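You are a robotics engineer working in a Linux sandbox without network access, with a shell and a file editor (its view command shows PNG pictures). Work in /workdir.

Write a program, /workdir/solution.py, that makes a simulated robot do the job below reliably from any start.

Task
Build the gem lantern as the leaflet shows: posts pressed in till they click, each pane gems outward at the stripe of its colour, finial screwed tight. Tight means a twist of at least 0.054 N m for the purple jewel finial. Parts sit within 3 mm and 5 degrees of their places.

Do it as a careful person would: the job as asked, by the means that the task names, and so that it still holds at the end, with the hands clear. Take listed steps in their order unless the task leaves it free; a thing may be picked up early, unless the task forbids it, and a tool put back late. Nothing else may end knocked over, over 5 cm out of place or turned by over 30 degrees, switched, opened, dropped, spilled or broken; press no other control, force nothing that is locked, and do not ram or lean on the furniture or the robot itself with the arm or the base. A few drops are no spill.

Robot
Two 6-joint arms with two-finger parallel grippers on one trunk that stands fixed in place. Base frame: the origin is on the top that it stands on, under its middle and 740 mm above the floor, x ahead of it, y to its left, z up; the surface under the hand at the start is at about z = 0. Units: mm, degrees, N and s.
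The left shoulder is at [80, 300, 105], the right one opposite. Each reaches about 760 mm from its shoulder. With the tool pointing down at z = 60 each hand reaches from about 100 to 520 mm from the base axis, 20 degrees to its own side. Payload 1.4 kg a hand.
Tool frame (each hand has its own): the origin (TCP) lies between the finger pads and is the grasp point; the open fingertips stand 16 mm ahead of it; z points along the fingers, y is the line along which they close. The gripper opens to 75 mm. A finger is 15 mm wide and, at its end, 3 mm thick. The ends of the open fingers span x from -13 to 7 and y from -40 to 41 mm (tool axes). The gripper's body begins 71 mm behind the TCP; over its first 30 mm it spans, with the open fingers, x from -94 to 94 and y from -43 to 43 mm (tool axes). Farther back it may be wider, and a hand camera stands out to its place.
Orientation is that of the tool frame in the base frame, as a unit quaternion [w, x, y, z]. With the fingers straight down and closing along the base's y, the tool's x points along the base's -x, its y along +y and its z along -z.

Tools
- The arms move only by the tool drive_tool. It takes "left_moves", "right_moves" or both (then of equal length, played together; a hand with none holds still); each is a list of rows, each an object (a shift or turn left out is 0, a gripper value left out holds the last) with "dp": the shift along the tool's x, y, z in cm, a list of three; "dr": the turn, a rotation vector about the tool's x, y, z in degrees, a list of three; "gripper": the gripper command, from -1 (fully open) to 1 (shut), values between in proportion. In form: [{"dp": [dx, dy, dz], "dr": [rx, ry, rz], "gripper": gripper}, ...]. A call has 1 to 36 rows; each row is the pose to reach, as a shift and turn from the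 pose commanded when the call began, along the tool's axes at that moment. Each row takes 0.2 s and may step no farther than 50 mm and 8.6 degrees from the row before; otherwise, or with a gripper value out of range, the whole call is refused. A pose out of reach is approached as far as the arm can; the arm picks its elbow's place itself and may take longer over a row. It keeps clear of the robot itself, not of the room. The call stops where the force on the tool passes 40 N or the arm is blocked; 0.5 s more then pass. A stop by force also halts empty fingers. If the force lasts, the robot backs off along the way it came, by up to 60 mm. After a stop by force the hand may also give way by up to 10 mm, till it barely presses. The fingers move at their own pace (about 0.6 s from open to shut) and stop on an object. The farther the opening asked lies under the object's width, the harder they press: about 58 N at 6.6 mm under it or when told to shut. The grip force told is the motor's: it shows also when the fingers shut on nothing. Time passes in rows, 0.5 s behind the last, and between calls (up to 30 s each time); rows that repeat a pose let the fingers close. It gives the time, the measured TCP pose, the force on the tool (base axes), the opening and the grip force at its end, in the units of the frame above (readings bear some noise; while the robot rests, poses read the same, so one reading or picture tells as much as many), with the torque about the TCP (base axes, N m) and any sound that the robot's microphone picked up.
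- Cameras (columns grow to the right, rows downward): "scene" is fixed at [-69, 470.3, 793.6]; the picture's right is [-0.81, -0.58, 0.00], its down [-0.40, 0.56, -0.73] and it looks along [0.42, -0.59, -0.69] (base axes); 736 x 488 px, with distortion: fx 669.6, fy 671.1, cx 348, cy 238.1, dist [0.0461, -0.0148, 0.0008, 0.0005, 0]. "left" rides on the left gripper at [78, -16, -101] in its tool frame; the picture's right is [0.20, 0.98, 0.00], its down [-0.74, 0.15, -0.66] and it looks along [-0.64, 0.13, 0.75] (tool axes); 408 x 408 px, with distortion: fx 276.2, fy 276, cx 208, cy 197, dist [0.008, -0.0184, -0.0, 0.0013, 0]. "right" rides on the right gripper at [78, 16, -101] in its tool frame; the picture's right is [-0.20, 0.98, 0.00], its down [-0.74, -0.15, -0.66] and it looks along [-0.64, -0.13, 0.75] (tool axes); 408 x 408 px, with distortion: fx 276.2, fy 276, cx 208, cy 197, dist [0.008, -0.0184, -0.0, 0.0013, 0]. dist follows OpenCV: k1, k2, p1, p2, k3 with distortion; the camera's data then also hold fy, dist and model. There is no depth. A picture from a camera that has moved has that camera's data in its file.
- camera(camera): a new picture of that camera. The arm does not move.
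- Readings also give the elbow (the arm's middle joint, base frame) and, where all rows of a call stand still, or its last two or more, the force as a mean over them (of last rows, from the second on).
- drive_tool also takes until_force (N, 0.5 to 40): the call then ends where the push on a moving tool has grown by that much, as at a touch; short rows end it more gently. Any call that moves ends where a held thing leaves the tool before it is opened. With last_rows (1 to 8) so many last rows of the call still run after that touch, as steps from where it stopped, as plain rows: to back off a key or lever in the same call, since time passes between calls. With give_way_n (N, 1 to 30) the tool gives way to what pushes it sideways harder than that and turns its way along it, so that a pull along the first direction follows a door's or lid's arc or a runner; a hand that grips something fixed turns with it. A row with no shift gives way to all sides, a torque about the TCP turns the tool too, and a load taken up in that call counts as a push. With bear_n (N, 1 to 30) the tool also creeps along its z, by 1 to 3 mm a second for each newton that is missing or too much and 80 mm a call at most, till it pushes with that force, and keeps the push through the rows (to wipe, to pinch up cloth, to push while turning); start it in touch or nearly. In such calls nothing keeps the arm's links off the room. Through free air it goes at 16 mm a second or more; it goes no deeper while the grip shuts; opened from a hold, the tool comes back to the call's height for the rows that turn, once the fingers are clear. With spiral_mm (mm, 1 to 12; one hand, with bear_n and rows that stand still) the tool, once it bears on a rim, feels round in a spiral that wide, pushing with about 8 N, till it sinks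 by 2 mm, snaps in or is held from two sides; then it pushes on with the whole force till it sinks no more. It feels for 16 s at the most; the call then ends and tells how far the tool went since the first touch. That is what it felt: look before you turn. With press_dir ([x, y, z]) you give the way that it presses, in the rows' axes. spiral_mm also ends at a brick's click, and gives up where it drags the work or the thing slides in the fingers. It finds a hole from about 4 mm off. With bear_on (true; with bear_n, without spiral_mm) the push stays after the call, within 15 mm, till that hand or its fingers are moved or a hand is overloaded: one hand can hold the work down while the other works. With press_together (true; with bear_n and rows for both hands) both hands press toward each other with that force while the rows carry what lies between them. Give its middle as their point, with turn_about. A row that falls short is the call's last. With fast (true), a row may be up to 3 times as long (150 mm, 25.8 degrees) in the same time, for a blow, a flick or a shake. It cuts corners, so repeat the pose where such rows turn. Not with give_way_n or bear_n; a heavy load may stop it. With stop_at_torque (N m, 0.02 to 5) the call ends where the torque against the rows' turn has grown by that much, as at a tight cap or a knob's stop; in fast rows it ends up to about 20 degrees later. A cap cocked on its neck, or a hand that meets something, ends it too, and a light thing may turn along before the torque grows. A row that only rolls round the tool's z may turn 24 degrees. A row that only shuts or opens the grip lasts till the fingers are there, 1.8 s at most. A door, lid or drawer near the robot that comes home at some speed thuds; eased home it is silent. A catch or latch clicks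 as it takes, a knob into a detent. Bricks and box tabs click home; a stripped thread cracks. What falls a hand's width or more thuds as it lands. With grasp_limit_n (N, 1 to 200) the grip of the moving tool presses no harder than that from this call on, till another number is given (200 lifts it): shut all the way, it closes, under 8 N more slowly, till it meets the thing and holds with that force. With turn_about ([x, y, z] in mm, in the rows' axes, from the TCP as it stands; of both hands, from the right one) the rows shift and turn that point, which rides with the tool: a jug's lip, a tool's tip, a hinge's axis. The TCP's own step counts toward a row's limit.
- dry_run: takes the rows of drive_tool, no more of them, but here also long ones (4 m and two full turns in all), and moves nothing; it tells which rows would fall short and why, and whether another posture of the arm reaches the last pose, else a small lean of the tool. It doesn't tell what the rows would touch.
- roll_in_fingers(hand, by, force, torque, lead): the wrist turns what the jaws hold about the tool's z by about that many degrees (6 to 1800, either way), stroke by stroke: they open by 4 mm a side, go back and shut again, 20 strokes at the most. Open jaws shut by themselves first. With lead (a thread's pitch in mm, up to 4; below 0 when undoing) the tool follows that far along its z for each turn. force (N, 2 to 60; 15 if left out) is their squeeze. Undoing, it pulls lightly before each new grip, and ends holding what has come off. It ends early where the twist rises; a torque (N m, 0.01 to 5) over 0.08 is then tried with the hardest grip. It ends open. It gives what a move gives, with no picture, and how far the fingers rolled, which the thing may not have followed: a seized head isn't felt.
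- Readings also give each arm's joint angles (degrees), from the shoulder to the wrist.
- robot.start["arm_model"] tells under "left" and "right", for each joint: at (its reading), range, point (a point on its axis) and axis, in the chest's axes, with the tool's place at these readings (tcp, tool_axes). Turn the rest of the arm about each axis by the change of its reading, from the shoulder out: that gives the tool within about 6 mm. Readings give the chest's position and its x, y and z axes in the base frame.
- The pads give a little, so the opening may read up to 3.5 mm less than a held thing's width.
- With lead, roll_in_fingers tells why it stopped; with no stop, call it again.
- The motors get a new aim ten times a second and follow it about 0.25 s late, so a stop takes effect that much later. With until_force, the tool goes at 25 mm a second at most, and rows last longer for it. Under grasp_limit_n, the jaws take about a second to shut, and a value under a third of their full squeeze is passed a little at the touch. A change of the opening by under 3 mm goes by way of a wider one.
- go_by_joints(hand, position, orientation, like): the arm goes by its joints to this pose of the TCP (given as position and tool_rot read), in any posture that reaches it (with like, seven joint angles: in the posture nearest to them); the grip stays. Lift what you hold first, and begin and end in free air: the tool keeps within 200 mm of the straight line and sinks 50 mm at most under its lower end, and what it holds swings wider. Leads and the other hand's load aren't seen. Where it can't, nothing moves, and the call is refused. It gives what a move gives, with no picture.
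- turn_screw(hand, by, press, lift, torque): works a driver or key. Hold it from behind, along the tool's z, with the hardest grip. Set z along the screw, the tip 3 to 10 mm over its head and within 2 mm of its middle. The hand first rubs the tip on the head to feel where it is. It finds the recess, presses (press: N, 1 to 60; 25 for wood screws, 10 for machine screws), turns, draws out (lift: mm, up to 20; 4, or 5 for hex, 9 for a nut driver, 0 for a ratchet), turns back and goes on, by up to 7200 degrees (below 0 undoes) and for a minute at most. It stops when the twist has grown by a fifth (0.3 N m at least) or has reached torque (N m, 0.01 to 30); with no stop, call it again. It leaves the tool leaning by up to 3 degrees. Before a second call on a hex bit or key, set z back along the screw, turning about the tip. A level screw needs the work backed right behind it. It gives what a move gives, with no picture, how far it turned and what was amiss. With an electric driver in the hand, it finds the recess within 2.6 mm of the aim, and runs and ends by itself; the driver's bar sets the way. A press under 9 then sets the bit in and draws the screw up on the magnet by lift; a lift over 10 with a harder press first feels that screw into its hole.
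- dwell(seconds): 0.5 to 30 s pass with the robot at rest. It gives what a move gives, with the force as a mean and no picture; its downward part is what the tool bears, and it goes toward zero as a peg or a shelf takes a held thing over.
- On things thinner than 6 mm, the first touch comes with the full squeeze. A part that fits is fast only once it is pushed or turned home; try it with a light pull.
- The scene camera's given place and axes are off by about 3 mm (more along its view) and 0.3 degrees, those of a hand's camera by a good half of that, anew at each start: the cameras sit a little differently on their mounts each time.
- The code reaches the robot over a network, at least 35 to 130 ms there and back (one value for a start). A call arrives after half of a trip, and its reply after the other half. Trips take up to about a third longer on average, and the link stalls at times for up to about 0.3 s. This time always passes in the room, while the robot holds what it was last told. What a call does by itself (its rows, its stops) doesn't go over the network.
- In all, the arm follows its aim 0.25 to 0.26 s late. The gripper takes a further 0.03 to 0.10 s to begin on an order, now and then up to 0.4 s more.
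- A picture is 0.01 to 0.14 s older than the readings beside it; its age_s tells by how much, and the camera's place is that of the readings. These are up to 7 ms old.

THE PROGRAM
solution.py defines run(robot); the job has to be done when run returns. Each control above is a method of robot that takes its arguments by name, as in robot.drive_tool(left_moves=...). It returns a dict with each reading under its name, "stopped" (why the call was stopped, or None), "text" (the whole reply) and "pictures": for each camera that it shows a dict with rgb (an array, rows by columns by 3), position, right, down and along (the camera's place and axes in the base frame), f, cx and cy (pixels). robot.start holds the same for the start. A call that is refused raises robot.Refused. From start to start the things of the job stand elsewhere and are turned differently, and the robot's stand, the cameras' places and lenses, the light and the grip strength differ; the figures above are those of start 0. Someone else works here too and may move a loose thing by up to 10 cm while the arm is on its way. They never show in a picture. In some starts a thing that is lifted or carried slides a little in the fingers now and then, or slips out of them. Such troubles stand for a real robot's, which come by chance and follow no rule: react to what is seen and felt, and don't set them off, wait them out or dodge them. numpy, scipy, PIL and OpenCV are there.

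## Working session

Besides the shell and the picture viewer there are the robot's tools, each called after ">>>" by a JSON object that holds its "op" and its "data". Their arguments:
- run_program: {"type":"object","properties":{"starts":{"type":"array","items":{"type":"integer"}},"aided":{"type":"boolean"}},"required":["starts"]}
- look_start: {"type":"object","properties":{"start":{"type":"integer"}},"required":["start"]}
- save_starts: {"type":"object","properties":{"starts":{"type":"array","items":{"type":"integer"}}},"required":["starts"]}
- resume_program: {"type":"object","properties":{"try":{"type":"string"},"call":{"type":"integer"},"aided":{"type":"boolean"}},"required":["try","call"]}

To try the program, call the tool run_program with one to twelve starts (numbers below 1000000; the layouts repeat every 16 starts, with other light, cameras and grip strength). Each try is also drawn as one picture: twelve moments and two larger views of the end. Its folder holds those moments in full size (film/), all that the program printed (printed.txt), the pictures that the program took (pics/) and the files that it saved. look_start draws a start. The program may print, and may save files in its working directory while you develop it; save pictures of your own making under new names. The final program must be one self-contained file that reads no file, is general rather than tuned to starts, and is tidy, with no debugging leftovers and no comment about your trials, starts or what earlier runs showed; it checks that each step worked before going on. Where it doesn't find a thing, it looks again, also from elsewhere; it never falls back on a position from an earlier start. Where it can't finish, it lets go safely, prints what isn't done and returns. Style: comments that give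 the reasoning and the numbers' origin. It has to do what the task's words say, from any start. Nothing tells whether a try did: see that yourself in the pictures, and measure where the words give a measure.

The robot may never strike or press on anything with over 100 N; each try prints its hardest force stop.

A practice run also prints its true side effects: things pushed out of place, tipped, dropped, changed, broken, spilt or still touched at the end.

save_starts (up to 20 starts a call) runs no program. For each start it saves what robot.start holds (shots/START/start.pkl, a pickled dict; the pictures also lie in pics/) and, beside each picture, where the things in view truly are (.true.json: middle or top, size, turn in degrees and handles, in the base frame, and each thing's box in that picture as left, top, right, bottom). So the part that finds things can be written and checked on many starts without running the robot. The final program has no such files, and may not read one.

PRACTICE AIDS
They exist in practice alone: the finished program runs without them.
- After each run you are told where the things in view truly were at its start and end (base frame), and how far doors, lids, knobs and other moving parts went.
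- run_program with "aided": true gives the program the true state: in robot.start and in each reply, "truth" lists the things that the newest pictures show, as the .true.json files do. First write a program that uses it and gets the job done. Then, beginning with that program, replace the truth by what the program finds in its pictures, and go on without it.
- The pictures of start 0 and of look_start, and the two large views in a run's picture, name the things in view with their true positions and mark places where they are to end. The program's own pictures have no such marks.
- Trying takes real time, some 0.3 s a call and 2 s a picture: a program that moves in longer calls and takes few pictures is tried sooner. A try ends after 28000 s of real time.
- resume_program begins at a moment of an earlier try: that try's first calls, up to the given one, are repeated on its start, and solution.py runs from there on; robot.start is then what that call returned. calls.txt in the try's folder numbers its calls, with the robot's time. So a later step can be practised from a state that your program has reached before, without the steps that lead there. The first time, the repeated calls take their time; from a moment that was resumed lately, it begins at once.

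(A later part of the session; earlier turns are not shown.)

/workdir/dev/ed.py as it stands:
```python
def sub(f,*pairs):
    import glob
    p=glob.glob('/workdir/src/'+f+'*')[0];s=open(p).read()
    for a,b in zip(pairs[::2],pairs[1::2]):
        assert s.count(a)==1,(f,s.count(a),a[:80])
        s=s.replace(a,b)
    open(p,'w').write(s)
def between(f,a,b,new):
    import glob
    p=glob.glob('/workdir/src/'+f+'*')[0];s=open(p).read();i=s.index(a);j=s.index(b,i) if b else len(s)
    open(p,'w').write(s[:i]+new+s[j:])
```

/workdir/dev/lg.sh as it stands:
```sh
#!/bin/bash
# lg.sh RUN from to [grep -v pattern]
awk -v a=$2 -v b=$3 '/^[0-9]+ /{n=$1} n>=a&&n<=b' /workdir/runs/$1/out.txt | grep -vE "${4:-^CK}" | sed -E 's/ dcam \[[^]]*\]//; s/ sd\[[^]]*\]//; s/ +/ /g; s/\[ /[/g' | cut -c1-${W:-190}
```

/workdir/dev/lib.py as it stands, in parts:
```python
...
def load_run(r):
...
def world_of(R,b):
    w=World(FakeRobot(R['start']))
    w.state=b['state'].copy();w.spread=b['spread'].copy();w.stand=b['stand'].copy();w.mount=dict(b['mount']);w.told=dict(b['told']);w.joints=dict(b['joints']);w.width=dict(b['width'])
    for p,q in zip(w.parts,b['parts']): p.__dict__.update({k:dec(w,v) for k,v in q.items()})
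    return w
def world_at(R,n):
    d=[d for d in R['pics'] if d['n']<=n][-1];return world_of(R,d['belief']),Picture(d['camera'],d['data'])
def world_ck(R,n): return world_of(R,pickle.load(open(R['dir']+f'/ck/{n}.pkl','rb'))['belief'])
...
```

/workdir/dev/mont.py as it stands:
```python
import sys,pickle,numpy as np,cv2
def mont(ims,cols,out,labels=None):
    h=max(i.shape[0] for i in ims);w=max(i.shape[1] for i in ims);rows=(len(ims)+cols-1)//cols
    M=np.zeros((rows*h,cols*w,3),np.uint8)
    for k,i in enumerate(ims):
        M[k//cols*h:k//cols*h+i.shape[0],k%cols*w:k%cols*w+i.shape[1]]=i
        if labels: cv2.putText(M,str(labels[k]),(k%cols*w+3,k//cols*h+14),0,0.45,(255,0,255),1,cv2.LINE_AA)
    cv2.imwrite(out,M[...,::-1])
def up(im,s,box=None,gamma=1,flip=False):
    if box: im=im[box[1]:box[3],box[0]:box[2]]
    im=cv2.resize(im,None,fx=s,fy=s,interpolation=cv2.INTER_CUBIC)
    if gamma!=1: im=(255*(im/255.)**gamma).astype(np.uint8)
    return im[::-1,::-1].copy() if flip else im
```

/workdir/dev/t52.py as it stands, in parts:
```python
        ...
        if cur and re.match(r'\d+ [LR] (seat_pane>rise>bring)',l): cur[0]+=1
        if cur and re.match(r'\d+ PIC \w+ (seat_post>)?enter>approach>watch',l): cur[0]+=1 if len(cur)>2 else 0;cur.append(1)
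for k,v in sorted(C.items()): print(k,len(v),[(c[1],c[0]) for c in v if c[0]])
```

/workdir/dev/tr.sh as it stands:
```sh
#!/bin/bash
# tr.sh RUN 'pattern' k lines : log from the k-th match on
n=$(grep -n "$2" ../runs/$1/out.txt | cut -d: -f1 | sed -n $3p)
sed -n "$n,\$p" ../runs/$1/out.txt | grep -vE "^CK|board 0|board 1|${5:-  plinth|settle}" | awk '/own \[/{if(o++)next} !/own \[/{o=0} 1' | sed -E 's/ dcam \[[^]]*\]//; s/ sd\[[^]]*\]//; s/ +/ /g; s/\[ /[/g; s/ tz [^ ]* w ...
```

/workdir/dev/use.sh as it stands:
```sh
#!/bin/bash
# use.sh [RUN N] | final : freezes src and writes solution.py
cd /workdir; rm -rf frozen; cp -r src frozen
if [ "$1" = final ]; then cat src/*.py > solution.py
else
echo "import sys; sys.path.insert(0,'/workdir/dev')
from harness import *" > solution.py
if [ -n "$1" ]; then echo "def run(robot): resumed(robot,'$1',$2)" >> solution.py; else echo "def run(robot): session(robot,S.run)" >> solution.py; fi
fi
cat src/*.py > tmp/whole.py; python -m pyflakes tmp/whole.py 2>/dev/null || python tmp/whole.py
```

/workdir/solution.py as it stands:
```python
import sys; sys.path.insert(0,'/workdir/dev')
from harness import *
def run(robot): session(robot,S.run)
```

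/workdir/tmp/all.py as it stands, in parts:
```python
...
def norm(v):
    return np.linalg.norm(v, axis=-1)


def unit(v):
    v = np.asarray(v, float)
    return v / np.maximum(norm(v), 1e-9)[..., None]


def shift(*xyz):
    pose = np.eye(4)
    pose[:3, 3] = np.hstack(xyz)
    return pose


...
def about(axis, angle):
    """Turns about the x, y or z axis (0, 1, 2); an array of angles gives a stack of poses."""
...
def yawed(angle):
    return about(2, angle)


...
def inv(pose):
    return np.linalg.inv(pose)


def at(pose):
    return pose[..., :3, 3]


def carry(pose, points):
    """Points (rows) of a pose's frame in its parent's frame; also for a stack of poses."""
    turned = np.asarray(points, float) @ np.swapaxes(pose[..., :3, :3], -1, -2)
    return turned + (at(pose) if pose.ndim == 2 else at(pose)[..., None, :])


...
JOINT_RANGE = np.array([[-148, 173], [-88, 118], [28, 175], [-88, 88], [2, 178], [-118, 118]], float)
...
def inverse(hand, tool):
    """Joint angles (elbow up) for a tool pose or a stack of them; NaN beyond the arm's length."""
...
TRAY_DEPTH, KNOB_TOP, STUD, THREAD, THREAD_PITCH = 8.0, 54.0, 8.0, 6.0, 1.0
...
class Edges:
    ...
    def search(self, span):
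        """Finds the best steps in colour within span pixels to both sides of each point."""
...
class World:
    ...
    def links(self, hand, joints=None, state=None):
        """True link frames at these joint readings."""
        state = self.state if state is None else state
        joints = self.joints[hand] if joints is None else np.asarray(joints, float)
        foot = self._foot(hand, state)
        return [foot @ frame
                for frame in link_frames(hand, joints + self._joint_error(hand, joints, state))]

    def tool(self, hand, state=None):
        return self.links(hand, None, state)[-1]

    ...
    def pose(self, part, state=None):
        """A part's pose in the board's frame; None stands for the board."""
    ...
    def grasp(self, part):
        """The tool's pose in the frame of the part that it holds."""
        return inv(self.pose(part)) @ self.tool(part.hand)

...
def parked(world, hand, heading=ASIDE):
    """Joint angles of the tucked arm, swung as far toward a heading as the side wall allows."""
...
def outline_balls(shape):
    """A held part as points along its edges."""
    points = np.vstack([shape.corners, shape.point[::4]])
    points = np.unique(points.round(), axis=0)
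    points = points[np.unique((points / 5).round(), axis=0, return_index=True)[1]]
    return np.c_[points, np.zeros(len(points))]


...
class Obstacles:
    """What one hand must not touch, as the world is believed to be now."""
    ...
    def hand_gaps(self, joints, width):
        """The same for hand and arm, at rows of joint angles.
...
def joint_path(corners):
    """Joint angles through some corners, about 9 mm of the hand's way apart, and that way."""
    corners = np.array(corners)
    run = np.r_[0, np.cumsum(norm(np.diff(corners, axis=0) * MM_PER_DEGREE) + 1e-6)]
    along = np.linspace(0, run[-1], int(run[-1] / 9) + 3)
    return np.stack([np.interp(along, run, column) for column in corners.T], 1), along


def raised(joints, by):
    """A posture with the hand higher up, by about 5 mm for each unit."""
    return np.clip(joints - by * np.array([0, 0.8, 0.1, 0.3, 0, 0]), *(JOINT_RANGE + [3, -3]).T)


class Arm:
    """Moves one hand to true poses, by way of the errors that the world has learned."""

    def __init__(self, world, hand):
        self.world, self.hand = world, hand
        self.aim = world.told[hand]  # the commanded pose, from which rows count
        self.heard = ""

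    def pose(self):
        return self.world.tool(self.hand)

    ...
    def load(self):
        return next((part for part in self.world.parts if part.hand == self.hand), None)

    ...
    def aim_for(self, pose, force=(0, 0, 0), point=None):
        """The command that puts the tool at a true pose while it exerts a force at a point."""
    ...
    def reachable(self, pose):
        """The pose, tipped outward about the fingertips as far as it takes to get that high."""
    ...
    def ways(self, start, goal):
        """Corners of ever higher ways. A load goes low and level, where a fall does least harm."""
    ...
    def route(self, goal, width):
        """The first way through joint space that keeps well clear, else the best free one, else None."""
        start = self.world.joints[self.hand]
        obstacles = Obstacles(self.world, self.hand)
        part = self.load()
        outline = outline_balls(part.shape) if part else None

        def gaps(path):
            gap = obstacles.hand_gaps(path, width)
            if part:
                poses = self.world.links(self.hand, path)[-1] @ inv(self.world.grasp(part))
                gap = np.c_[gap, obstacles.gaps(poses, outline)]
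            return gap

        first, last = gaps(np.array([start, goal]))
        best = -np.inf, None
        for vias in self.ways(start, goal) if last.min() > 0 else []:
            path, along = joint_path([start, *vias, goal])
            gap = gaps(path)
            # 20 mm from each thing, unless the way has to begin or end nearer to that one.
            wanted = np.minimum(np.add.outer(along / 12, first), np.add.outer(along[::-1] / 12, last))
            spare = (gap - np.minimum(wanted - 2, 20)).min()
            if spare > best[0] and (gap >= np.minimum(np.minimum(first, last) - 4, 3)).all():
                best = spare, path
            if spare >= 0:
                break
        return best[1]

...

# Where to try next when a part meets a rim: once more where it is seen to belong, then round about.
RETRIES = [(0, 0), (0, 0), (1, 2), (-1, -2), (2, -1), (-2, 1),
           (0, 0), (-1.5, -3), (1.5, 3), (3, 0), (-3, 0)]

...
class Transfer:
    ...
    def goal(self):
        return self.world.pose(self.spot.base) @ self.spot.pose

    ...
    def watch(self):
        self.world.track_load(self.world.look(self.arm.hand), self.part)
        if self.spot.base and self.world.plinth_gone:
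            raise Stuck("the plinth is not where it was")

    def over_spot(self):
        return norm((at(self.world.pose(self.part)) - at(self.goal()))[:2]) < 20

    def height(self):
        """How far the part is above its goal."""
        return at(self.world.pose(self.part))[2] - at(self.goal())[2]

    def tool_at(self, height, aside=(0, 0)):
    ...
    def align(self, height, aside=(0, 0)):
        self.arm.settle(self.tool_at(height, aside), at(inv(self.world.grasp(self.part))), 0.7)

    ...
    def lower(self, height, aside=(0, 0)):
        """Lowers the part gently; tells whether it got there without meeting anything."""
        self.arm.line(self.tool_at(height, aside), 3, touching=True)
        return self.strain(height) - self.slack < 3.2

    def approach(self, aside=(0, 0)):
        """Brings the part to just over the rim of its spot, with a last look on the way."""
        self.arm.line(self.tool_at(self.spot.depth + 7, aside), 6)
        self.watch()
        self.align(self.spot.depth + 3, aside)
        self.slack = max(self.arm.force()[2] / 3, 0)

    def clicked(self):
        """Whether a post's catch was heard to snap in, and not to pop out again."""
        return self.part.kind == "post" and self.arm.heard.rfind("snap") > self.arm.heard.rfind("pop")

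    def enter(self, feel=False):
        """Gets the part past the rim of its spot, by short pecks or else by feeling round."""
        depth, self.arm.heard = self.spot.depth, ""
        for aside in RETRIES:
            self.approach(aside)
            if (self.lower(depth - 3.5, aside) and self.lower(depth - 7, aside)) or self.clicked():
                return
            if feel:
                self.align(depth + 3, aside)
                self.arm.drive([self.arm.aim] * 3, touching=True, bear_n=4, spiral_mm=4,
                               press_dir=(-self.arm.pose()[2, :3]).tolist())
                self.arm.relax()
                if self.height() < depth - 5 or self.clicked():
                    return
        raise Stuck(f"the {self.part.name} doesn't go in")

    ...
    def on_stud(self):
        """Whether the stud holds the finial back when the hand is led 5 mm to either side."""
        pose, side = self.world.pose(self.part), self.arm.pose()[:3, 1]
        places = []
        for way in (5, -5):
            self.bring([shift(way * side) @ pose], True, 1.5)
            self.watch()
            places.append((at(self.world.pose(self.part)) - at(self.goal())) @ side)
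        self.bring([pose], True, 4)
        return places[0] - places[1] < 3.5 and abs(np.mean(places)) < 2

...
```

```bash
cd /workdir/dev && cat > t60.py <<'E'
from lib import *
R=load_run('037_start134')
def report(w,hand,goal,width):
    a=Arm(w,hand);start=w.joints[hand];ob=Obstacles(w,hand);part=a.load()
    outline=outline_balls(part.shape) if part else None
    def gaps(path):
        g=ob.hand_gaps(path,width)
        if part: g=np.c_[g,ob.gaps(w.links(hand,path)[-1]@inv(w.grasp(part)),outline)]
        return g
    first,last=gaps(np.array([start,goal]));print('start',start,'goal',goal,'first',first.min(),first.argmin(),'last',last.min(),last.argmin(),len(ob.solids))
    for vias in a.ways(start,goal):
        path,along=joint_path([start,*vias,goal]);g=gaps(path);d=g-np.minimum(np.minimum(first,last)-4,3)
        i,k=np.unravel_index(d.argmin(),d.shape)
        print(len(vias),round(d.min(),1),i,len(path),k,ob.solids[k][1:] if k<len(ob.solids) else '',path[i])
w=world_ck(R,318)
report(w,'left',parked(w,'left'),42)
E
python t60.py; W=150 ./lg.sh 037_start134 294 304 "^CK|board 0|board 1|  plinth| own " | head -40; grep -n "STAND" ../src/20_shapes.py; grep -n -A6 "^STAND" ../src/20_shapes.py
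```

```text
294 PIC scene check_loose_parts>check_plinth>look
 roof 0.98 [0.1 -0.1 125.4] r[-0. 0. 90.6] 
 finial 0.89 [-16.4 -392.1 10.4] r[-2. -1.2 21. ] 
 finial 0.86 [-16.5 -392.3 10.4] r[-2.3 -0.4 20.8] 
PLAN finial [('left', 2.3, 35)]
295 L pick>travel>follow 19 t542 [240.1 -239.5 75.4] F [-1. 3.4 -0.5] tz 0.00 w 42.4 g0 
296 PIC left pick>sight>look
 finial 0.90 [-17.1 -392.2 9.2] r[0.7 -1.7 20.9] 
 finial 0.92 [-17.4 -391.3 9.7] r[1.3 -1.4 21.4] 
297 L pick>line 3 t544 [241.1 -243.6 71.9] F [-1.3 3.6 -1.1] tz 0.00 w 42.4 g0 
298 L pick>line 7 until_force=12 t546 [241.8 -241.3 40.5] F [-0. 0. 0.1] tz 0.01 w 42.4 g0 
299 PIC left pick>sight>look
 finial 0.94 [-17.1 -392.2 9.4] r[0.6 -1.3 21.2] 
300 L pick>settle>line 3 t548 [242. -241.5 39. ] F [1.4 -3.1 0.2] tz -0.03 w 42.4 g0 
301 L pick>settle>line 3 t549 [241.4 -241.9 41.8] F [0.5 -3. -0. ] tz -0.02 w 42.4 g0 
302 L pick>grip 6 grasp_limit_n=20 t552 [241.6 -241.9 43.5] F [-0.2 0.5 -0.1] tz -0.01 w 25.0 g16 
303 L lift>bring 10 t555 [241.6 -242.1 71.8] F [-0.3 1.6 -1.2] tz -0.04 w 25.0 g16 
 TRUE purple jewel finial [-17. -393. 54.] -45.0 0
304 L put_back>hover>travel>follow 7 t558 [241.3 -240.8 60.8] F [0.5 -1.8 0.1] tz 0.00 w 25.0 g16 
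 TRUE purple jewel finial [-18. -392. 43.] -45.0 0
164:STAND = Shape([lathe(8, [(60, 0), (60, 75)], "robot"),
164:STAND = Shape([lathe(8, [(60, 0), (60, 75)], "robot"),
165-               block((-25, 30), (-22, 22), (0, 500), "robot", about(1, -16.0)),
166-               *(block((15, 105), (190 * side, 410 * side), (0, 8), "robot") for side in (-1, 1))])
167-
168-Traceback (most recent call last):
  File "/workdir/dev/t60.py", line 15, in <module>
    w=world_ck(R,318)
  File "/workdir/dev/lib.py", line 99, in world_ck
    def world_ck(R,n): return world_of(R,pickle.load(open(R['dir']+f'/ck/{n}.pkl','rb'))['belief'])
                                         ~~~~~~~~~~~^^^^^^^^^^^^^^^^^^^^^^^^^^^^^^^^^^^^
ModuleNotFoundError: No module named 'sol'
```

```bash
cd /workdir/dev && cat >> lib.py <<'E'
sys.modules.setdefault('sol',sys.modules[__name__])
E
python t60.py
```

```text
start [71.53 50.15 49.24 46.19 90.87  3.19] goal [-30. -40.  95.  70.  90.   0.] first 10.150943205714782 46 last 40.0 0 47
0 -5.1 4 113 46 (array([ -53.46, -510.37,  308.93]), array([  48.11, -377.78,  424.9 ])) [67.9  46.93 50.87 47.04 90.84  3.07]
1 -6.1 4 113 46 (array([ -53.46, -510.37,  308.93]), array([  48.11, -377.78,  424.9 ])) [68.02 46.76 50.78 46.91 90.84  3.08]
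2 -18.7 6 119 46 (array([ -53.46, -510.37,  308.93]), array([  48.11, -377.78,  424.9 ])) [69.01 43.91 49.87 45.28 90.85  3.11]
1 -6.0 4 113 46 (array([ -53.46, -510.37,  308.93]), array([  48.11, -377.78,  424.9 ])) [68.13 46.59 50.7  46.79 90.84  3.08]
2 -23.9 6 126 46 (array([ -53.46, -510.37,  308.93]), array([  48.11, -377.78,  424.9 ])) [71.53 42.75 48.31 43.42 90.87  3.19]
1 -5.9 4 114 46 (array([ -53.46, -510.37,  308.93]), array([  48.11, -377.78,  424.9 ])) [68.27 46.44 50.6  46.65 90.84  3.09]
2 -33.6 12 133 46 (array([ -53.46, -510.37,  308.93]), array([  48.11, -377.78,  424.9 ])) [70.   35.99 48.33 41.75 90.86  3.14]
1 -6.0 4 116 46 (array([ -53.46, -510.37,  308.93]), array([  48.11, -377.78,  424.9 ])) [68.46 46.26 50.48 46.48 90.84  3.09]
2 -33.8 11 144 46 (array([ -53.46, -510.37,  308.93]), array([  48.11, -377.78,  424.9 ])) [71.53 36.57 47.54 41.1  90.87  3.19]
1 -6.2 3 119 46 (array([ -53.46, -510.37,  308.93]), array([  48.11, -377.78,  424.9 ])) [69.38 47.09 50.06 46.27 90.85  3.12]
2 -33.5 11 156 46 (array([ -53.46, -510.37,  308.93]), array([  48.11, -377.78,  424.9 ])) [71.53 36.49 47.53 41.07 90.87  3.19]
4 -5.0 8 159 46 (array([ -53.46, -510.37,  308.93]), array([  48.11, -377.78,  424.9 ])) [71.53 40.92 53.92 48.63 90.78  2.86]
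4 -24.1 6 176 46 (array([ -53.46, -510.37,  308.93]), array([  48.11, -377.78,  424.9 ])) [71.53 42.73 48.31 43.41 90.87  3.19]
1 -5.0 4 121 46 (array([ -53.46, -510.37,  308.93]), array([  48.11, -377.78,  424.9 ])) [68.56 46.41 51.14 47.18 90.83  3.06]
```

```bash
cd /workdir/dev && cat > e60.py <<'E'
from ed import *
sub('60','''def raised(joints, by):
    """A posture with the hand higher up, by about 5 mm for each unit."""
    return np.clip(joints - by * np.array([0, 0.8, 0.1, 0.3, 0, 0]), *(JOINT_RANGE + [3, -3]).T)
''','''def raised(joints, by):
    """A posture with the hand higher up, by about 5 mm for each unit, within the joints' ranges."""
    return np.clip(joints - by * np.array([0, 0.8, 0.1, 0.3, 0, 0]), *(JOINT_RANGE + [3, -3]).T)


def detours(start, goal):
    """Corners of random ways, for a hand that is hemmed in from above as well."""
    chance = np.random.default_rng(0)
    for _ in range(150):
        corners = [start, (start + goal) / 2, goal] + chance.normal(0, [12, 5, 8, 8, 3, 3], (3, 6))
        yield raised(corners, chance.uniform(0, [[8], [30], [8]]))
''','''        for vias in self.ways(start, goal) if last.min() > 0 else []:
''','''        last_resort = itertools.takewhile(lambda _: best[1] is None, detours(start, goal))
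        for vias in itertools.chain(self.ways(start, goal), last_resort) if last.min() > 0 else []:
''')
E
python e60.py; cat > t61.py <<'E'
from lib import *
import time
R=load_run('037_start134')
w=world_ck(R,318);a=Arm(w,'left');t=time.time()
p=a.route(parked(w,'left'),42);print(time.time()-t,None if p is None else len(p))
print(Obstacles(w,'left').hand_gaps(p,42).min(1)[:30])
w,_=world_at(R,305);a=Arm(w,'left')
G=w.pose(w.roof)@shift(0,0,KNOB_TOP+STUD+14)
for yaw in range(0,360,30):
  try: g=inverse('left',a.aim_for(a.reachable(G@yawed(yaw)@w.grasp(w.finial))))
  except Stuck: continue
  t=time.time();p=a.route(g,25);print(yaw,time.time()-t,None if p is None else len(p))
E
python t61.py
```

```text
0.8711602687835693 121
[10.15 11.61 13.12 13.75 12.99 13.17 14.25  9.44  6.01  7.58  8.37  8.01 12.2  16.45 20.73 25.05 30.27 37.17 40.   40.   40.   40.   40.   40.   40.   40.   40.   40.
 40.   40.  ]
0 1.5569593906402588 68
30 1.5964272022247314 68
240 1.894127607345581 86
270 1.6818509101867676 74
300 1.7845444679260254 76
330 1.7027297019958496 74
```

```bash
cd /workdir/dev && grep -n "TRUE black lantern plinth" ../runs/037_start131/out.txt | head; ./tr.sh 037_start131 'PLAN post' 1 1,3;  grep -n "PLAN" ../runs/037_start131/out.txt | head -8
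```

```text
361:   TRUE black lantern plinth [ 2. -1. 21.] -88.0 0
PLAN post 1 [('right', 0.8, 10)]
71 R pick>travel>follow 14 [263.6 54.1 153.9] F [-0.1 -0.3 -0.2] w 33.5 g0 
72 PIC right pick>sight>look
98:PLAN candle [('right', 0.8, 5)]
174:PLAN post 1 [('right', 0.8, 10)]
376:PLAN post 2 [('right', 1.0, 20)]
447:PLAN post 3 [('left', 1.3, 25)]
515:PLAN post 4 [('left', 0.7, 15)]
572:PLAN yellow pane [('left', 2.3, 30), ('right', 1.6, 25)]
573:PLAN blue pane [('left', 0.8, 10), ('left', 3.1, 40)]
574:PLAN blue pane [('left', 2.6, 25), ('right', 1.7, 25)]
```

```bash
cd /workdir/dev && sed -n 195,376p ../runs/037_start131/out.txt | grep -vE "^CK|board 0|board 1|settle|  candle" | awk '/own \[/{if(o++)next} !/own \[/{o=0} 1' | sed -E 's/ dcam \[[^]]*\]//; s/ sd\[[^]]*\]//; s/ +/ /g; s/\[ /[/g; s/ tz [^ ]* w/ w/; s/seat_post>//; s/ t[0-9]+ / /' | cut -c1-230 | head -120
```

```text
 post 1 0.90 [43.8 -49.7 61.3] r[1. 1.6 90.2] own [-0. -0.5 -0.5 1. -1.4 0.1]
82 PIC scene hover>look
 plinth 0.96 [-0.1 -0.1 33. ] r[0. 0. -0.] 
83 R enter>approach>line 5 [357.8 -152.4 140.7] F [1. 0.3 0.5] w 17.1 g54 
84 PIC right enter>approach>watch>look
 plinth 0.98 [-0. -0.1 33. ] r[0. 0. -0.] 
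 post 1 0.86 [44.8 -45.2 51.4] r[0.3 0.2 90.2] own [0.1 -0.5 -0.6 0.9 -1.3 0.1]
88 R enter>lower>line 6 [357. -152.4 134.1] F [1.6 -0.9 6.7] w 17.1 g54 
 strain at 8.5: 5.4 slack 0.0 [1.1 0.3 11.7]
92 R enter 3 bear_n=4 spiral_mm=4 [357.1 -153.1 133.9] F [-0.1 -1. 5.1] w 17.4 g54 the right tool went since the first touch: [0.0, 0.3, 0.0]
93 R enter>approach>line 4 [356.3 -154.8 138.4] F [-1.7 -0.3 -1.1] w 17.4 g54 
94 PIC right enter>approach>watch>look
 plinth 0.98 [-0.1 -0. 33. ] r[0. 0. 0.] 
 post 1 0.89 [42.8 -51.1 49.5] r[0.9 1.8 90.9] own [0.1 -0.6 -0.9 1. -2.3 -0.1]
97 R enter>lower>line 6 [357. -152.3 134.1] F [0.5 -1.6 7.5] w 17.4 g54 
 strain at 8.5: 6.1 slack 0.0 [1.1 0. 12.1]
100 R enter 3 bear_n=4 spiral_mm=4 [356.9 -151.9 133.9] F [-0.3 -1.1 5.1] w 17.4 g54 the right tool went since the first touch: [-0.3, 0.5, 0.0]
101 R enter>approach>line 4 [359.8 -152.3 138.3] F [-1.9 -0.3 -1.4] w 17.4 g53 
102 PIC right enter>approach>watch>look
 plinth 0.95 [-0.1 0. 33. ] r[0. 0. 0.] 
 post 1 0.86 [47.2 -47.5 50. ] r[0.3 0.8 90.1] own [0.2 -0.6 -1. 1.1 -2.6 -0. ]
105 R enter>lower>line 6 [357.7 -150.2 133.8] F [0.8 -1.6 8.1] w 17.4 g54 
 strain at 8.5: 6.2 slack 0.2 [2.8 -0.7 12.1]
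108 R enter 3 bear_n=4 spiral_mm=4 [357.8 -149.7 133.7] F [-0.2 -1.1 5.2] w 17.4 g54 the right tool went since the first touch: [0.1, 0.5, -0.1]
109 R enter>approach>line 5 [355.3 -155.1 137.8] F [-1.8 0.2 -1.2] w 17.4 g54 
110 PIC right enter>approach>watch>look
 plinth 0.96 [-0.1 0. 33. ] r[0. 0. 0.] 
 post 1 0.86 [41.6 -48.7 49.3] r[0.8 0.7 90.9] own [0.3 -0.6 -1.1 1.2 -2.8 0. ]
114 R enter>lower>line 6 [355.9 -154.6 133.2] F [1. -1.9 7.9] w 17.4 g55 
 strain at 8.5: 5.8 slack 0.0 [-1.9 1.3 11.6]
117 R enter 3 bear_n=4 spiral_mm=4 [354.9 -153.7 133.7] F [-0.1 -1.1 5.2] w 17.4 g54 the right tool went since the first touch: [-0.5, 0.1, 0.0]
118 R enter>approach>line 5 [357.7 -153. 138.1] F [-1.7 -1.1 -1.3] w 17.4 g53 
119 PIC right enter>approach>watch>look
 plinth 0.95 [-0.1 0.1 33. ] r[0. 0. 0.1] 
 post 1 0.88 [44.5 -47.8 49.5] r[0.9 0.3 89.9] own [0.3 -0.5 -1.2 1.2 -2.8 0.1]
124 R enter>lower>line 6 [359. -153. 133.9] F [-0.4 -1.2 5.2] w 17.4 g54 
 strain at 8.5: 5.7 slack 0.0 [-0.2 -1.9 12.4]
126 R enter 3 bear_n=4 spiral_mm=4 [358.5 -152.7 133.9] F [-0. -1.2 5.1] w 17.4 g54 the right tool went since the first touch: [0.3, 0.4, 0.0]
127 R enter>approach>line 4 [353.9 -153. 137.4] F [-1.7 -0.9 -1.2] w 17.4 g54 
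128 PIC right enter>approach>watch>look
 plinth 0.97 [-0. 0.1 33. ] r[0. 0. 0.1] 
 post 1 0.84 [41.1 -48.3 49. ] r[0.6 0.7 90.3] own [0.4 -0.5 -1.3 1.3 -3.1 0.2]
131 R enter>lower>line 6 [355. -150.7 133.8] F [0.5 -0.9 6.2] w 17.4 g54 
 strain at 8.5: 6.0 slack 0.2 [2. 2.1 12.4]
136 R enter 3 bear_n=4 spiral_mm=4 [354.1 -150.8 133.8] F [-0.3 -1.2 5.2] w 17.4 g54 the right tool went since the first touch: [-0.5, 0.1, 0.0]
137 R enter>approach>line 4 [356.4 -152.9 137.6] F [-1.8 0.1 -1.1] w 17.4 g54 
138 PIC right enter>approach>watch>look
 plinth 0.97 [-0. 0.2 33. ] r[0. 0. 0.1] 
 post 1 0.91 [43. -46.9 49.6] r[0.6 0.6 91.2] own [0.5 -0.5 -1.4 1.2 -3. 0.3]
143 R enter>lower>line 6 [356.3 -151.6 133.6] F [0.8 -1.6 7.4] w 17.4 g54 
 strain at 8.5: 6.3 slack 0.0 [1. 0.8 12.4]
147 R enter 3 bear_n=4 spiral_mm=4 [357.4 -151.4 133.7] F [-0.1 -1.2 5. ] w 17.4 g54 the right tool went since the first touch: [-0.1, 0.5, -0.1]
148 R enter>approach>line 5 [354.2 -156. 136.8] F [0.4 0.7 -1.2] w 17.4 g54 
149 PIC right enter>approach>watch>look
 plinth 0.96 [-0. 0.2 33. ] r[0. 0. 0.1] 
 post 1 0.86 [40.2 -51. 48.6] r[0.9 1. 89.7] own [0.5 -0.5 -1.5 1.4 -3.6 0.3]
153 R enter>lower>line 6 [355.5 -154.1 133.3] F [0.3 -2.7 7.7] w 17.4 g54 
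 strain at 8.5: 6.2 slack 0.0 [-2. 1.9 12.1]
156 R enter 3 bear_n=4 spiral_mm=4 [361.2 -151.5 122.7] F [0.7 -0.6 3.8] w 17.4 g54 STOP stopped in row 3 (right hand): it sank and bears again, or is held from two sides; the commanded pose is now the measured one the right tool 
 TRUE battery candle [2. -2. 54.] -43.0 0
 TRUE black lantern plinth [2. -1. 21.] -88.0 0
157 R lower>line 5 [359.2 -153.2 122.8] F [5. -1. 7.7] w 17.5 g54 
 strain at 0.5: 3.6 slack 0.0 [-1.6 -3.1 1.6]
158 R release>grip 3 [357.9 -153.4 121.5] F [1.2 -0.5 2.2] w 34.5 g0 
159 R release>line 8 [358.2 -153.1 155.9] F [-1.7 -0.3 -1. ] w 34.5 g0 
160 PIC right release>sight>look
 plinth 0.98 [0.4 -0.4 33. ] r[0. 0. 1.4] 
 post 1 0.98 [48.3 -44. 33.8] r[0.1 -0.4 90.8] 
161 PIC scene check_loose_parts>check_plinth>look
 plinth 0.92 [1.7 -0.8 33. ] r[0. 0. 1.5] 
 finial 0.86 [-52. -493.3 15.7] r[-2.2 57.2 95.9] 
 finial 0.86 [-52.4 -493.1 15.9] r[-2.3 57.1 95.1] 
PLAN post 2 [('right', 1.0, 20)]
```

```bash
cd /workdir/dev && cat > t62.py <<'E'
import glob,re,sys
import numpy as np
np.set_printoptions(precision=1,suppress=True)
first={}
for d in sorted(sum([glob.glob('/workdir/runs/'+g) for g in sys.argv[1:]],[])):
    try: L=open(d+'/out.txt').read().split('\n')
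    except: continue
    cur=None;seq=[];prev=''
    def flush():
        if len(seq)>2: print(d[-12:],cur,' '.join('(%.1f %.1f)%s'%(x,y,'' if ok else 'x') for x,y,ok in seq))
        if seq: first.setdefault(cur.split()[0],[]).extend(seq)
    fresh=False
    for l in L:
        if l.startswith('PLAN'):
            flush();seq=[];cur=l[5:].split('[')[0]+l.split("'")[1][0] if "'" in l else l
        if 'enter>approach' in l: fresh=True
        m=re.search(r'strain at (\S+): (\S+) slack (\S+) \[(.*)\]',l)
        if m and fresh and 'enter>lower' in prev:
            v=[float(x) for x in m[4].split()];seq.append((v[0],v[1],float(m[2])-float(m[3])<3.2));fresh=False
        if re.match(r'\d+ ',l): prev=l
    flush()
for k,v in first.items():
    v=np.array(v);r=np.abs(v[:,:2]).max(1) if k!='candle' else np.hypot(v[:,0],v[:,1])
    print(k,[(a,int(((r>=a)&(r<b)).sum()),round(float(v[(r>=a)&(r<b),2].mean()),2)) for a,b in ((0,.5),(.5,.8),(.8,1.2),(1.2,1.7),(1.7,9)) if ((r>=a)&(r<b)).any()])
E
python t62.py '02[5-9]*' '03[5-7]*'
```

```text
/025_start68 candle l (0.4 -0.6)x (0.1 -1.2)x (0.4 -2.9)x (-0.3 2.2)x (-1.7 -1.5)x (3.3 -0.6)x (0.1 -0.3)x (-0.3 2.8)x (1.2 -4.7)x (-1.1 -1.5)x (2.6 1.8)
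/026_start85 post 4 l (0.5 0.5)x (0.2 0.1)x (0.4 3.8)x (-1.5 -1.4)x (0.8 -0.6)x (-2.2 0.7)
/026_start87 post 2 r (-0.1 0.0)x (-0.1 0.1)x (4.7 2.7)x (12.6 7.4)x (14.6 6.8)x (14.8 6.4)x (14.6 4.1)x (14.9 2.1)x (14.2 0.3)x (13.9 -0.7)x (15.5 -1.2)x
/026_start87 post 4 l (0.2 0.6) (1.4 1.9)x (-3.0 -1.3)x (3.6 -1.7)x (3.8 6.1)x (1.6 -4.1)x (1.6 -0.2)x (4.9 1.3)x (-2.5 1.5)
027_start100 candle l (1.0 -0.2)x (0.8 -0.1)x (2.5 1.9)x (-1.4 -0.6)x (2.1 -0.9)x (-1.6 2.7)
/027_start99 post 3 l (-1.1 1.3) (-0.8 1.7)x (0.6 3.8) (-1.2 -0.8) (1.1 0.1)
028_start107 candle r (0.4 1.6) (0.7 0.3) (2.0 -0.6) (-0.9 0.7)x (0.3 -1.9) (1.0 1.1)
029_start116 candle l (0.8 -1.6)x (0.2 -0.7)x (-1.2 -1.4)x (1.8 0.7)
035_start244 candle l (0.6 0.5)x (0.8 0.2)x (2.0 1.7)x (-1.5 -1.7)x (2.0 -1.4)x (-2.0 1.1)
037_start131 post 1 r (1.1 0.3)x (1.1 0.0)x (2.8 -0.7)x (-1.9 1.3)x (-0.2 -1.9)x (2.0 2.1)x (1.0 0.8)x (-2.0 1.9)x
candle [(0, 22, 0.95), (0.5, 18, 0.78), (0.8, 22, 0.82), (1.2, 6, 0.67), (1.7, 20, 0.3)]
post [(0, 81, 0.93), (0.5, 77, 0.9), (0.8, 57, 0.72), (1.2, 19, 0.74), (1.7, 25, 0.12)]
roof [(0, 16, 1.0), (0.5, 20, 1.0), (0.8, 13, 1.0), (1.2, 3, 1.0)]
```

```bash
cd /workdir/dev && cat > t63.py <<'E'
from lib import *
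for g in sys.argv[1:]:
  for d in sorted(glob.glob('/workdir/runs/'+g)):
    R=load_run(d.split('/')[-1]);k=0
    for p in R['pics']:
        if 'enter' not in p['who']: continue
        w=world_of(R,p['belief'])
        if not w.candle.hand: continue
        T={t['name']:t for t in p['truth'] or [] if isinstance(t,dict) and 'centre' in t}
        c=T.get('battery candle');pl=T.get('black lantern plinth')
        if not(c and pl): continue
        P=w.pose(w.candle);tool=w.tool(w.candle.hand)
        k+=1
        if k<3: print(d[-12:],p['n'],w.candle.hand,'bel',carry(P,[0,0,27])-at(w.pose(w.plinth)),'true',np.subtract(c['centre'],pl['centre'])-[0,0,12],'tilt',np.degrees(P[:2,2]),c.get('tilt'),'tool z',tool[:3,2],'y',tool[:3,1], {k:v for k,v in c.items() if k not in('name','centre','box','yaw','tilt')})
E
python t63.py 025_start68 027_start100 029_start116 035_start244 037_start132 037_start128 037_start133; grep -n -B1 -A12 "^GRIPS" ../src/80_plan.py; grep -n -A5 "^CANDLE" ../src/20_shapes.py
```

```text
/025_start68 85 left bel [ 2.44  0.35 35.45] true [ 2.  0. 36.] tilt [-0.25 -0.02] 0 tool z [ 0.  0. -1.] y [ 0.49 -0.87 -0.  ] {'size': [38.0, 38.0, 57.0], 'foot_top_z': [40.0, 97.0]}
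/025_start68 91 left bel [ 2.19  1.28 34.29] true [ 2.  1. 34.] tilt [-0.57 -0.35] 1 tool z [ 0.01  0.01 -1.  ] y [ 0.5  -0.87 -0.  ] {'size': [38.0, 38.0, 57.0], 'foot_top_z': [39.0, 96.0]}
027_start100 60 left bel [ 1.7  -1.05 36.06] true [ 2. -1. 36.] tilt [-0.06  0.26] 0 tool z [-0.  0. -1.] y [ 0.5  -0.86 -0.  ] {'size': [38.0, 38.0, 57.0], 'foot_top_z': [41.0, 98.0]}
027_start100 65 left bel [ 3.4  -1.85 33.77] true [ 3. -2. 34.] tilt [ 0.1  -0.13] 0 tool z [-0.    0.01 -1.  ] y [ 0.51 -0.86 -0.01] {'size': [38.0, 38.0, 57.0], 'foot_top_z': [38.0, 96.0]}
029_start116 74 left bel [ 1.73 -0.85 36.54] true [ 2. -1. 37.] tilt [-0.35  0.1 ] 1 tool z [ 0.01 -0.   -1.  ] y [-0.87  0.5  -0.01] {'size': [38.0, 38.0, 57.0], 'foot_top_z': [41.0, 98.0]}
029_start116 80 left bel [ 0.73  0.91 34.11] true [ 1.  1. 34.] tilt [0.09 0.28] 0 tool z [ 0.   -0.01 -1.  ] y [-0.87  0.5  -0.01] {'size': [38.0, 38.0, 57.0], 'foot_top_z': [38.0, 96.0]}
035_start244 89 left bel [ 2.45  0.   35.26] true [ 2.  0. 35.] tilt [ 0.18 -0.05] 0 tool z [-0.  0. -1.] y [ 0.5  -0.87 -0.01] {'size': [38.0, 38.0, 57.0], 'foot_top_z': [40.0, 97.0]}
035_start244 93 left bel [ 2.53  0.19 33.17] true [ 2.  0. 33.] tilt [-0.63 -0.44] 1 tool z [ 0.01  0.01 -1.  ] y [ 0.5  -0.87 -0.  ] {'size': [38.0, 38.0, 57.0], 'foot_top_z': [37.0, 95.0]}
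037_start132 63 left bel [ 0.46  2.35 35.37] true [ 0.  2. 35.] tilt [0.17 0.34] 0 tool z [ 0.  0. -1.] y [ 0.49 -0.87 -0.  ] {'size': [38.0, 38.0, 57.0], 'foot_top_z': [40.0, 97.0]}
037_start132 70 left bel [ 1.53  1.26 34.87] true [ 1.  1. 35.] tilt [-0.23 -0.37] 1 tool z [ 0.01  0.02 -1.  ] y [ 0.5  -0.87 -0.01] {'size': [38.0, 38.0, 57.0], 'foot_top_z': [39.0, 97.0]}
037_start128 68 right bel [ 1.27  0.21 35.37] true [ 1.  0. 36.] tilt [ 0.04 -0.09] 1 tool z [-0.  0. -1.] y [-0.86 -0.51  0.  ] {'size': [38.0, 38.0, 57.0], 'foot_top_z': [40.0, 98.0]}
037_start133 58 right bel [ 0.38 -0.58 34.4 ] true [ 0. -1. 35.] tilt [0.08 0.3 ] 1 tool z [-0.01 -0.01 -1.  ] y [-0.26 -0.97  0.01] {'size': [38.0, 38.0, 57.0], 'foot_top_z': [39.0, 96.0]}
20-JEWEL = 20.0  # height of the finial's widest part
21:GRIPS = {"candle": Grip([(0, 23)], ROUND, 120, 38, 54, 30),
22-         "post": Grip(itertools.product((0, -5, 5), (85, 55, 25)), SQUARE, 120, 18, 34, 200, TENON),
23-         "pane": Grip(itertools.product((0, -12, 12, -23), (64, 54, 44, 74, 84)), (-90, 90), 60, 3.5, 16,
24-                      200, HOLDER_TOP - BOARD_TOP),
25-         "roof": Grip([(0, 46)], SQUARE, 60, 28, 46, 200),
26-         "finial": Grip([(0, JEWEL), (-3, JEWEL), (3, JEWEL)], ROUND, 150, 25, 42, 20)}
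27-# A place for a part: its pose relative to a base part, how far it goes down into something there,
28-# and by how many degrees the hand must be able to turn it clockwise.
29-Spot = collections.namedtuple("Spot", "base pose depth twist", defaults=(0, 0))
30-Move = collections.namedtuple("Move", "cost hand grasp spot")
31-REGRASP = 3.0  # the cost of setting a part down and taking it anew
32-
33-
127:CANDLE = Shape([lathe(24, [(19, 0), (19, 36)], "white"),
128-                lathe(12, [(2, 37), (4, 42), (4, 46), (0.8, 57)], "brass")])
129-# The roof's underside is a tray whose chamfered rim leads it onto the posts from 3 mm off.
130-TRAY_DEPTH, KNOB_TOP, STUD, THREAD, THREAD_PITCH = 8.0, 54.0, 8.0, 6.0, 1.0
131-ROOF = Shape([lathe(4, [(60, 0), (60, 11.1), (16, 34)], "black"),
132-              lathe(4, [(14, 34), (14, KNOB_TOP)], "black"),
```

```bash
cd /workdir/dev && W=140 ./lg.sh 035_start244 86 125 "^CK|board 0|board 1|  plinth| own |PIC" | sed -E 's/ tz .*//' | head -80
```

```text
88 L enter>approach>line 5 t198 [305.1 79.3 79.5] F [-0.1 0.2 0.1]
 TRUE battery candle [2. 0. 68.] -94.0 0
90 L enter>approach>align>settle>line 3 t199 [304.4 79. 74.1] F [0.3 -0.3 0.3]
 TRUE battery candle [2. 1. 63.] -94.0 0
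91 L enter>lower>line 6 t201 [304.4 79.7 71.6] F [-1.5 -0.8 10.3]
 TRUE battery candle [2. 0. 61.] -94.0 1
 strain at 4.5: 7.4 slack 0.1 [0.6 0.5 8.5]
92 L enter>approach>line 5 t203 [305. 78.9 77.6] F [-0.1 0.4 -0.9]
 TRUE battery candle [2. 0. 66.] -94.0 1
94 L enter>approach>align>settle>line 3 t204 [305.2 79. 75.8] F [-0.8 0.6 -0.3]
95 L enter>approach>align>settle>line 3 t205 [304.1 80.2 72.7] F [1. -1. -0.3]
 TRUE battery candle [1. 1. 61.] -94.0 0
96 L enter>approach>align>settle>line 3 t206 [304.5 78.6 74.1] F [-0.9 1.1 -1.2]
 TRUE battery candle [2. 0. 63.] -94.0 0
97 L enter>approach>align>settle>line 3 t208 [304.3 78.4 74.5] F [-0.5 0.9 -0.9]
98 L enter>lower>line 6 t209 [305. 79.5 71.6] F [-1.9 -0.6 10.3]
 TRUE battery candle [2. 0. 61.] -94.0 1
 strain at 4.5: 7.4 slack 0.0 [0.8 0.2 8.5]
99 L enter>approach>line 5 t211 [306.6 81.6 77.4] F [0.2 -0.9 -0.7]
 TRUE battery candle [3. 2. 66.] -94.0 0
101 L enter>approach>align>settle>line 3 t212 [305.2 83. 74.5] F [1.5 -1.4 0.6]
 TRUE battery candle [2. 4. 63.] -94.0 0
102 L enter>approach>align>settle>line 3 t214 [305.7 82. 74.5] F [-0.8 1.1 -0.7]
103 L enter>approach>align>settle>line 3 t215 [306.1 80.8 73.1] F [-0.2 0.1 -0.6]
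 TRUE battery candle [3. 1. 62.] -94.0 0
104 L enter>approach>align>settle>line 3 t216 [306.4 80.6 73.7] F [-0.2 0.1 -1. ]
105 L enter>lower>line 6 t218 [306. 81.5 71.8] F [-1.1 -0.5 7.8]
 strain at 4.5: 6.7 slack 0.0 [2. 1.7 8.6]
106 L enter>approach>line 5 t219 [304.7 78.5 78.5] F [0.6 -0.1 -0.5]
 TRUE battery candle [3. 1. 67.] -94.0 1
108 L enter>approach>align>settle>line 3 t221 [301.7 76.1 74.6] F [-0.2 0.8 -0.4]
 TRUE battery candle [-1. -3. 63.] -94.0 0
109 L enter>approach>align>settle>line 3 t222 [303.1 75.9 73.5] F [0. 0.4 0.4]
 TRUE battery candle [1. -2. 62.] -94.0 0
110 L enter>approach>align>settle>line 3 t223 [303.8 76.9 73.6] F [-1.6 1.4 -1.3]
111 L enter>lower>line 6 t225 [303.3 76.7 71.7] F [-0.6 -1.1 10.5]
 strain at 4.5: 7.8 slack 0.0 [-1.5 -1.7 8.8]
112 L enter>approach>line 5 t226 [306.8 78.2 78.8] F [-1.6 1.2 -0.9]
 TRUE battery candle [4. -1. 68.] -94.0 0
114 L enter>approach>align>settle>line 3 t228 [306.5 79.7 73.2] F [0.1 -0.2 0.7]
 TRUE battery candle [4. 0. 62.] -94.0 0
115 L enter>approach>align>settle>line 3 t229 [307.3 77.7 74.2] F [-1.2 1.2 -0.7]
116 L enter>approach>align>settle>line 3 t230 [306.4 78. 73.2] F [1.3 -1.2 -0.1]
 TRUE battery candle [3. -1. 62.] -94.0 0
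117 L enter>approach>align>settle>line 3 t231 [305.7 77.9 73.6] F [1.1 -1.2 -0.2]
118 L enter>lower>line 6 t233 [307. 78.5 71.9] F [-1.3 -1.7 10.4]
 strain at 4.5: 8.0 slack 0.0 [2. -1.4 9. ]
119 L enter>approach>line 5 t234 [303.7 80. 76.9] F [0.1 0.2 -1.5]
 TRUE battery candle [1. 1. 65.] -94.0 0
121 L enter>approach>align>settle>line 3 t236 [302. 80.1 75. ] F [0.3 0. -0.7]
 TRUE battery candle [0. 2. 63.] -94.0 0
122 L enter>approach>align>settle>line 3 t237 [302.8 79.9 73.5] F [-1.1 0.8 -0.7]
123 L enter>lower>line 6 t239 [302.3 79.4 69.1] F [-0. -0.4 0.6]
 TRUE battery candle [0. 1. 58.] -94.0 0
 strain at 4.5: 2.0 slack 0.0 [-2. 1.1 6.3]
124 L enter>lower>line 4 t240 [302.8 79.7 65.5] F [0. -0.2 0.3]
 TRUE battery candle [0. 1. 54.] -94.0 0
 strain at 1.0: 1.7 slack 0.0 [-1.4 1.3 2.6]
125 L land>lower>line 4 t242 [304.1 79.2 65. ] F [-1.4 0.8 -0.9]
 strain at 2.0: -0.1 slack 0.0 [-0.3 0.5 2.2]
```

```bash
cd /workdir/dev && cat > e61.py <<'E'
from ed import *
sub('85','''        for aside in RETRIES:
            self.approach(aside)
            if (self.lower(depth - 3.5, aside) and self.lower(depth - 7, aside)) or self.clicked():
                return
            if feel:
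                self.align(depth + 3, aside)
''','''        drift = np.zeros(2)
        for retry in RETRIES:
            aside = retry - drift
            self.approach(aside)
            if (self.lower(depth - 3.5, aside) and self.lower(depth - 7, aside)) or self.clicked():
                return
            # Friction and play in the joints lead the part astray, but the same way each time.
            self.watch()
            drift = np.clip(self.offset()[:2] - aside, -2, 2)
            if feel:
                self.align(depth + 3, retry - drift)
''','''    def over_spot(self):
        return norm((at(self.world.pose(self.part)) - at(self.goal()))[:2]) < 20

    def height(self):
        """How far the part is above its goal."""
        return at(self.world.pose(self.part))[2] - at(self.goal())[2]
''','''    def offset(self):
        """Where the part is, seen from its goal."""
        return at(self.world.pose(self.part)) - at(self.goal())

    def over_spot(self):
        return norm(self.offset()[:2]) < 20

    def height(self):
        return self.offset()[2]
''','places.append((at(self.world.pose(self.part)) - at(self.goal())) @ side)','places.append(self.offset() @ side)',
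'''# Where to try next when a part meets a rim: once more where it is seen to belong, then round about.
RETRIES = [(0, 0), (0, 0), (1, 2), (-1, -2), (2, -1), (-2, 1),
''','''# Where to try next when a part meets a rim: again where it is seen to belong, then round about.
RETRIES = [(0, 0), (0, 0), (0, 0), (1, 2), (-1, -2), (2, -1), (-2, 1),
''')
E
python e61.py; ls ../runs/037_start131/ck ../runs/035_start244/ck; ./use.sh 035_start244 74
```

```text
../runs/035_start244/ck:
131.pkl
155.pkl
191.pkl
218.pkl
241.pkl
269.pkl
294.pkl
30.pkl
321.pkl
350.pkl
375.pkl
403.pkl
74.pkl

../runs/037_start131/ck:
161.pkl
192.pkl
219.pkl
245.pkl
26.pkl
271.pkl
299.pkl
340.pkl
368.pkl
394.pkl
420.pkl
44.pkl
443.pkl
464.pkl
492.pkl
591.pkl
70.pkl
```

>>> {"op": "resume_program", "data": {"try": "035_start244", "call": 74, "aided": true}}

```text
start 244: the program ran to its end; ended at 916 s after 396 calls; force stops 0; side effects: none; picture: runs/038_start244/film.png
truly, at the start (base frame, mm): battery candle middle [334.0, -20.0, 38.0], turned -102.0 degrees; blue gem pane middle [403.0, 405.0, 58.0], turned -90.0 degrees; yellow gem pane middle [403.0, 285.0, 58.0], turned -90.0 degrees; green gem pane middle [403.0, -95.0, 58.0], turned -90.0 degrees; red gem pane middle [403.0, -215.0, 58.0], turned -90.0 degrees; black lantern roof middle [285.0, -150.0, 40.0], turned -90.0 degrees; grooved corner post middle [260.0, 410.0, 70.0], turned -90.0 degrees; grooved corner post middle [260.0, 360.0, 70.0], turned -90.0 degrees; grooved corner post middle [260.0, 310.0, 70.0], turned -90.0 degrees; grooved corner post middle [260.0, 260.0, 70.0], turned -90.0 degrees; purple jewel finial middle [230.0, -269.0, 25.0], turned 161.0 degrees; black lantern plinth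 middle [310.0, 95.0, 21.0], turned -90.0 degrees; lantern project board middle [345.0, 95.0, 16.0], turned -90.0 degrees; gem lantern leaflet middle [633.0, 200.0, 133.0], turned -97.0 degrees; pink t-shirt middle [314.0, 635.0, 36.0], its own corners (two of the hem, then the upper outer ends) [[307.0, 699.0, 5.0], [294.0, 667.0, 6.0], [333.0, 557.0, 5.0], [282.0, 713.0, 6.0]], the middle of its top edge [346.0, 694.0, 37.0], 20% lying open; white washing basket middle [415.0, 640.0, 30.0], turned -90.0 degrees
truly, at the end (base frame, mm): yellow gem pane middle [311.0, 141.0, 82.0], turned -180.0 degrees; red gem pane middle [265.0, 95.0, 82.0], turned -90.0 degrees; black lantern roof middle [310.0, 95.0, 156.0], turned -1.0 degrees; grooved corner post middle [265.0, 140.0, 77.0], turned -90.0 degrees; grooved corner post middle [355.0, 140.0, 77.0], turned -90.0 degrees; grooved corner post middle [265.0, 50.0, 77.0], turned -180.0 degrees; purple jewel finial middle [310.0, 95.0, 195.0], turned -144.0 degrees; pink t-shirt middle [314.0, 635.0, 36.0], its own corners (two of the hem, then the upper outer ends) [[307.0, 699.0, 5.0], [294.0, 667.0, 6.0], [333.0, 557.0, 5.0], [282.0, 713.0, 6.0]], the middle of its top edge [346.0, 694.0, 37.0], 20% lying open; black lantern plinth middle [310.0, 95.0, 21.0], turned -90.0 degrees; lantern project board middle [345.0, 95.0, 16.0], turned -90.0 degrees; white washing basket middle [415.0, 640.0, 30.0], turned -90.0 degrees
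468 The finial bears a twist of 0.14 N m
470 Done: the lantern is built
calls 470 real 757 cpu 35
```

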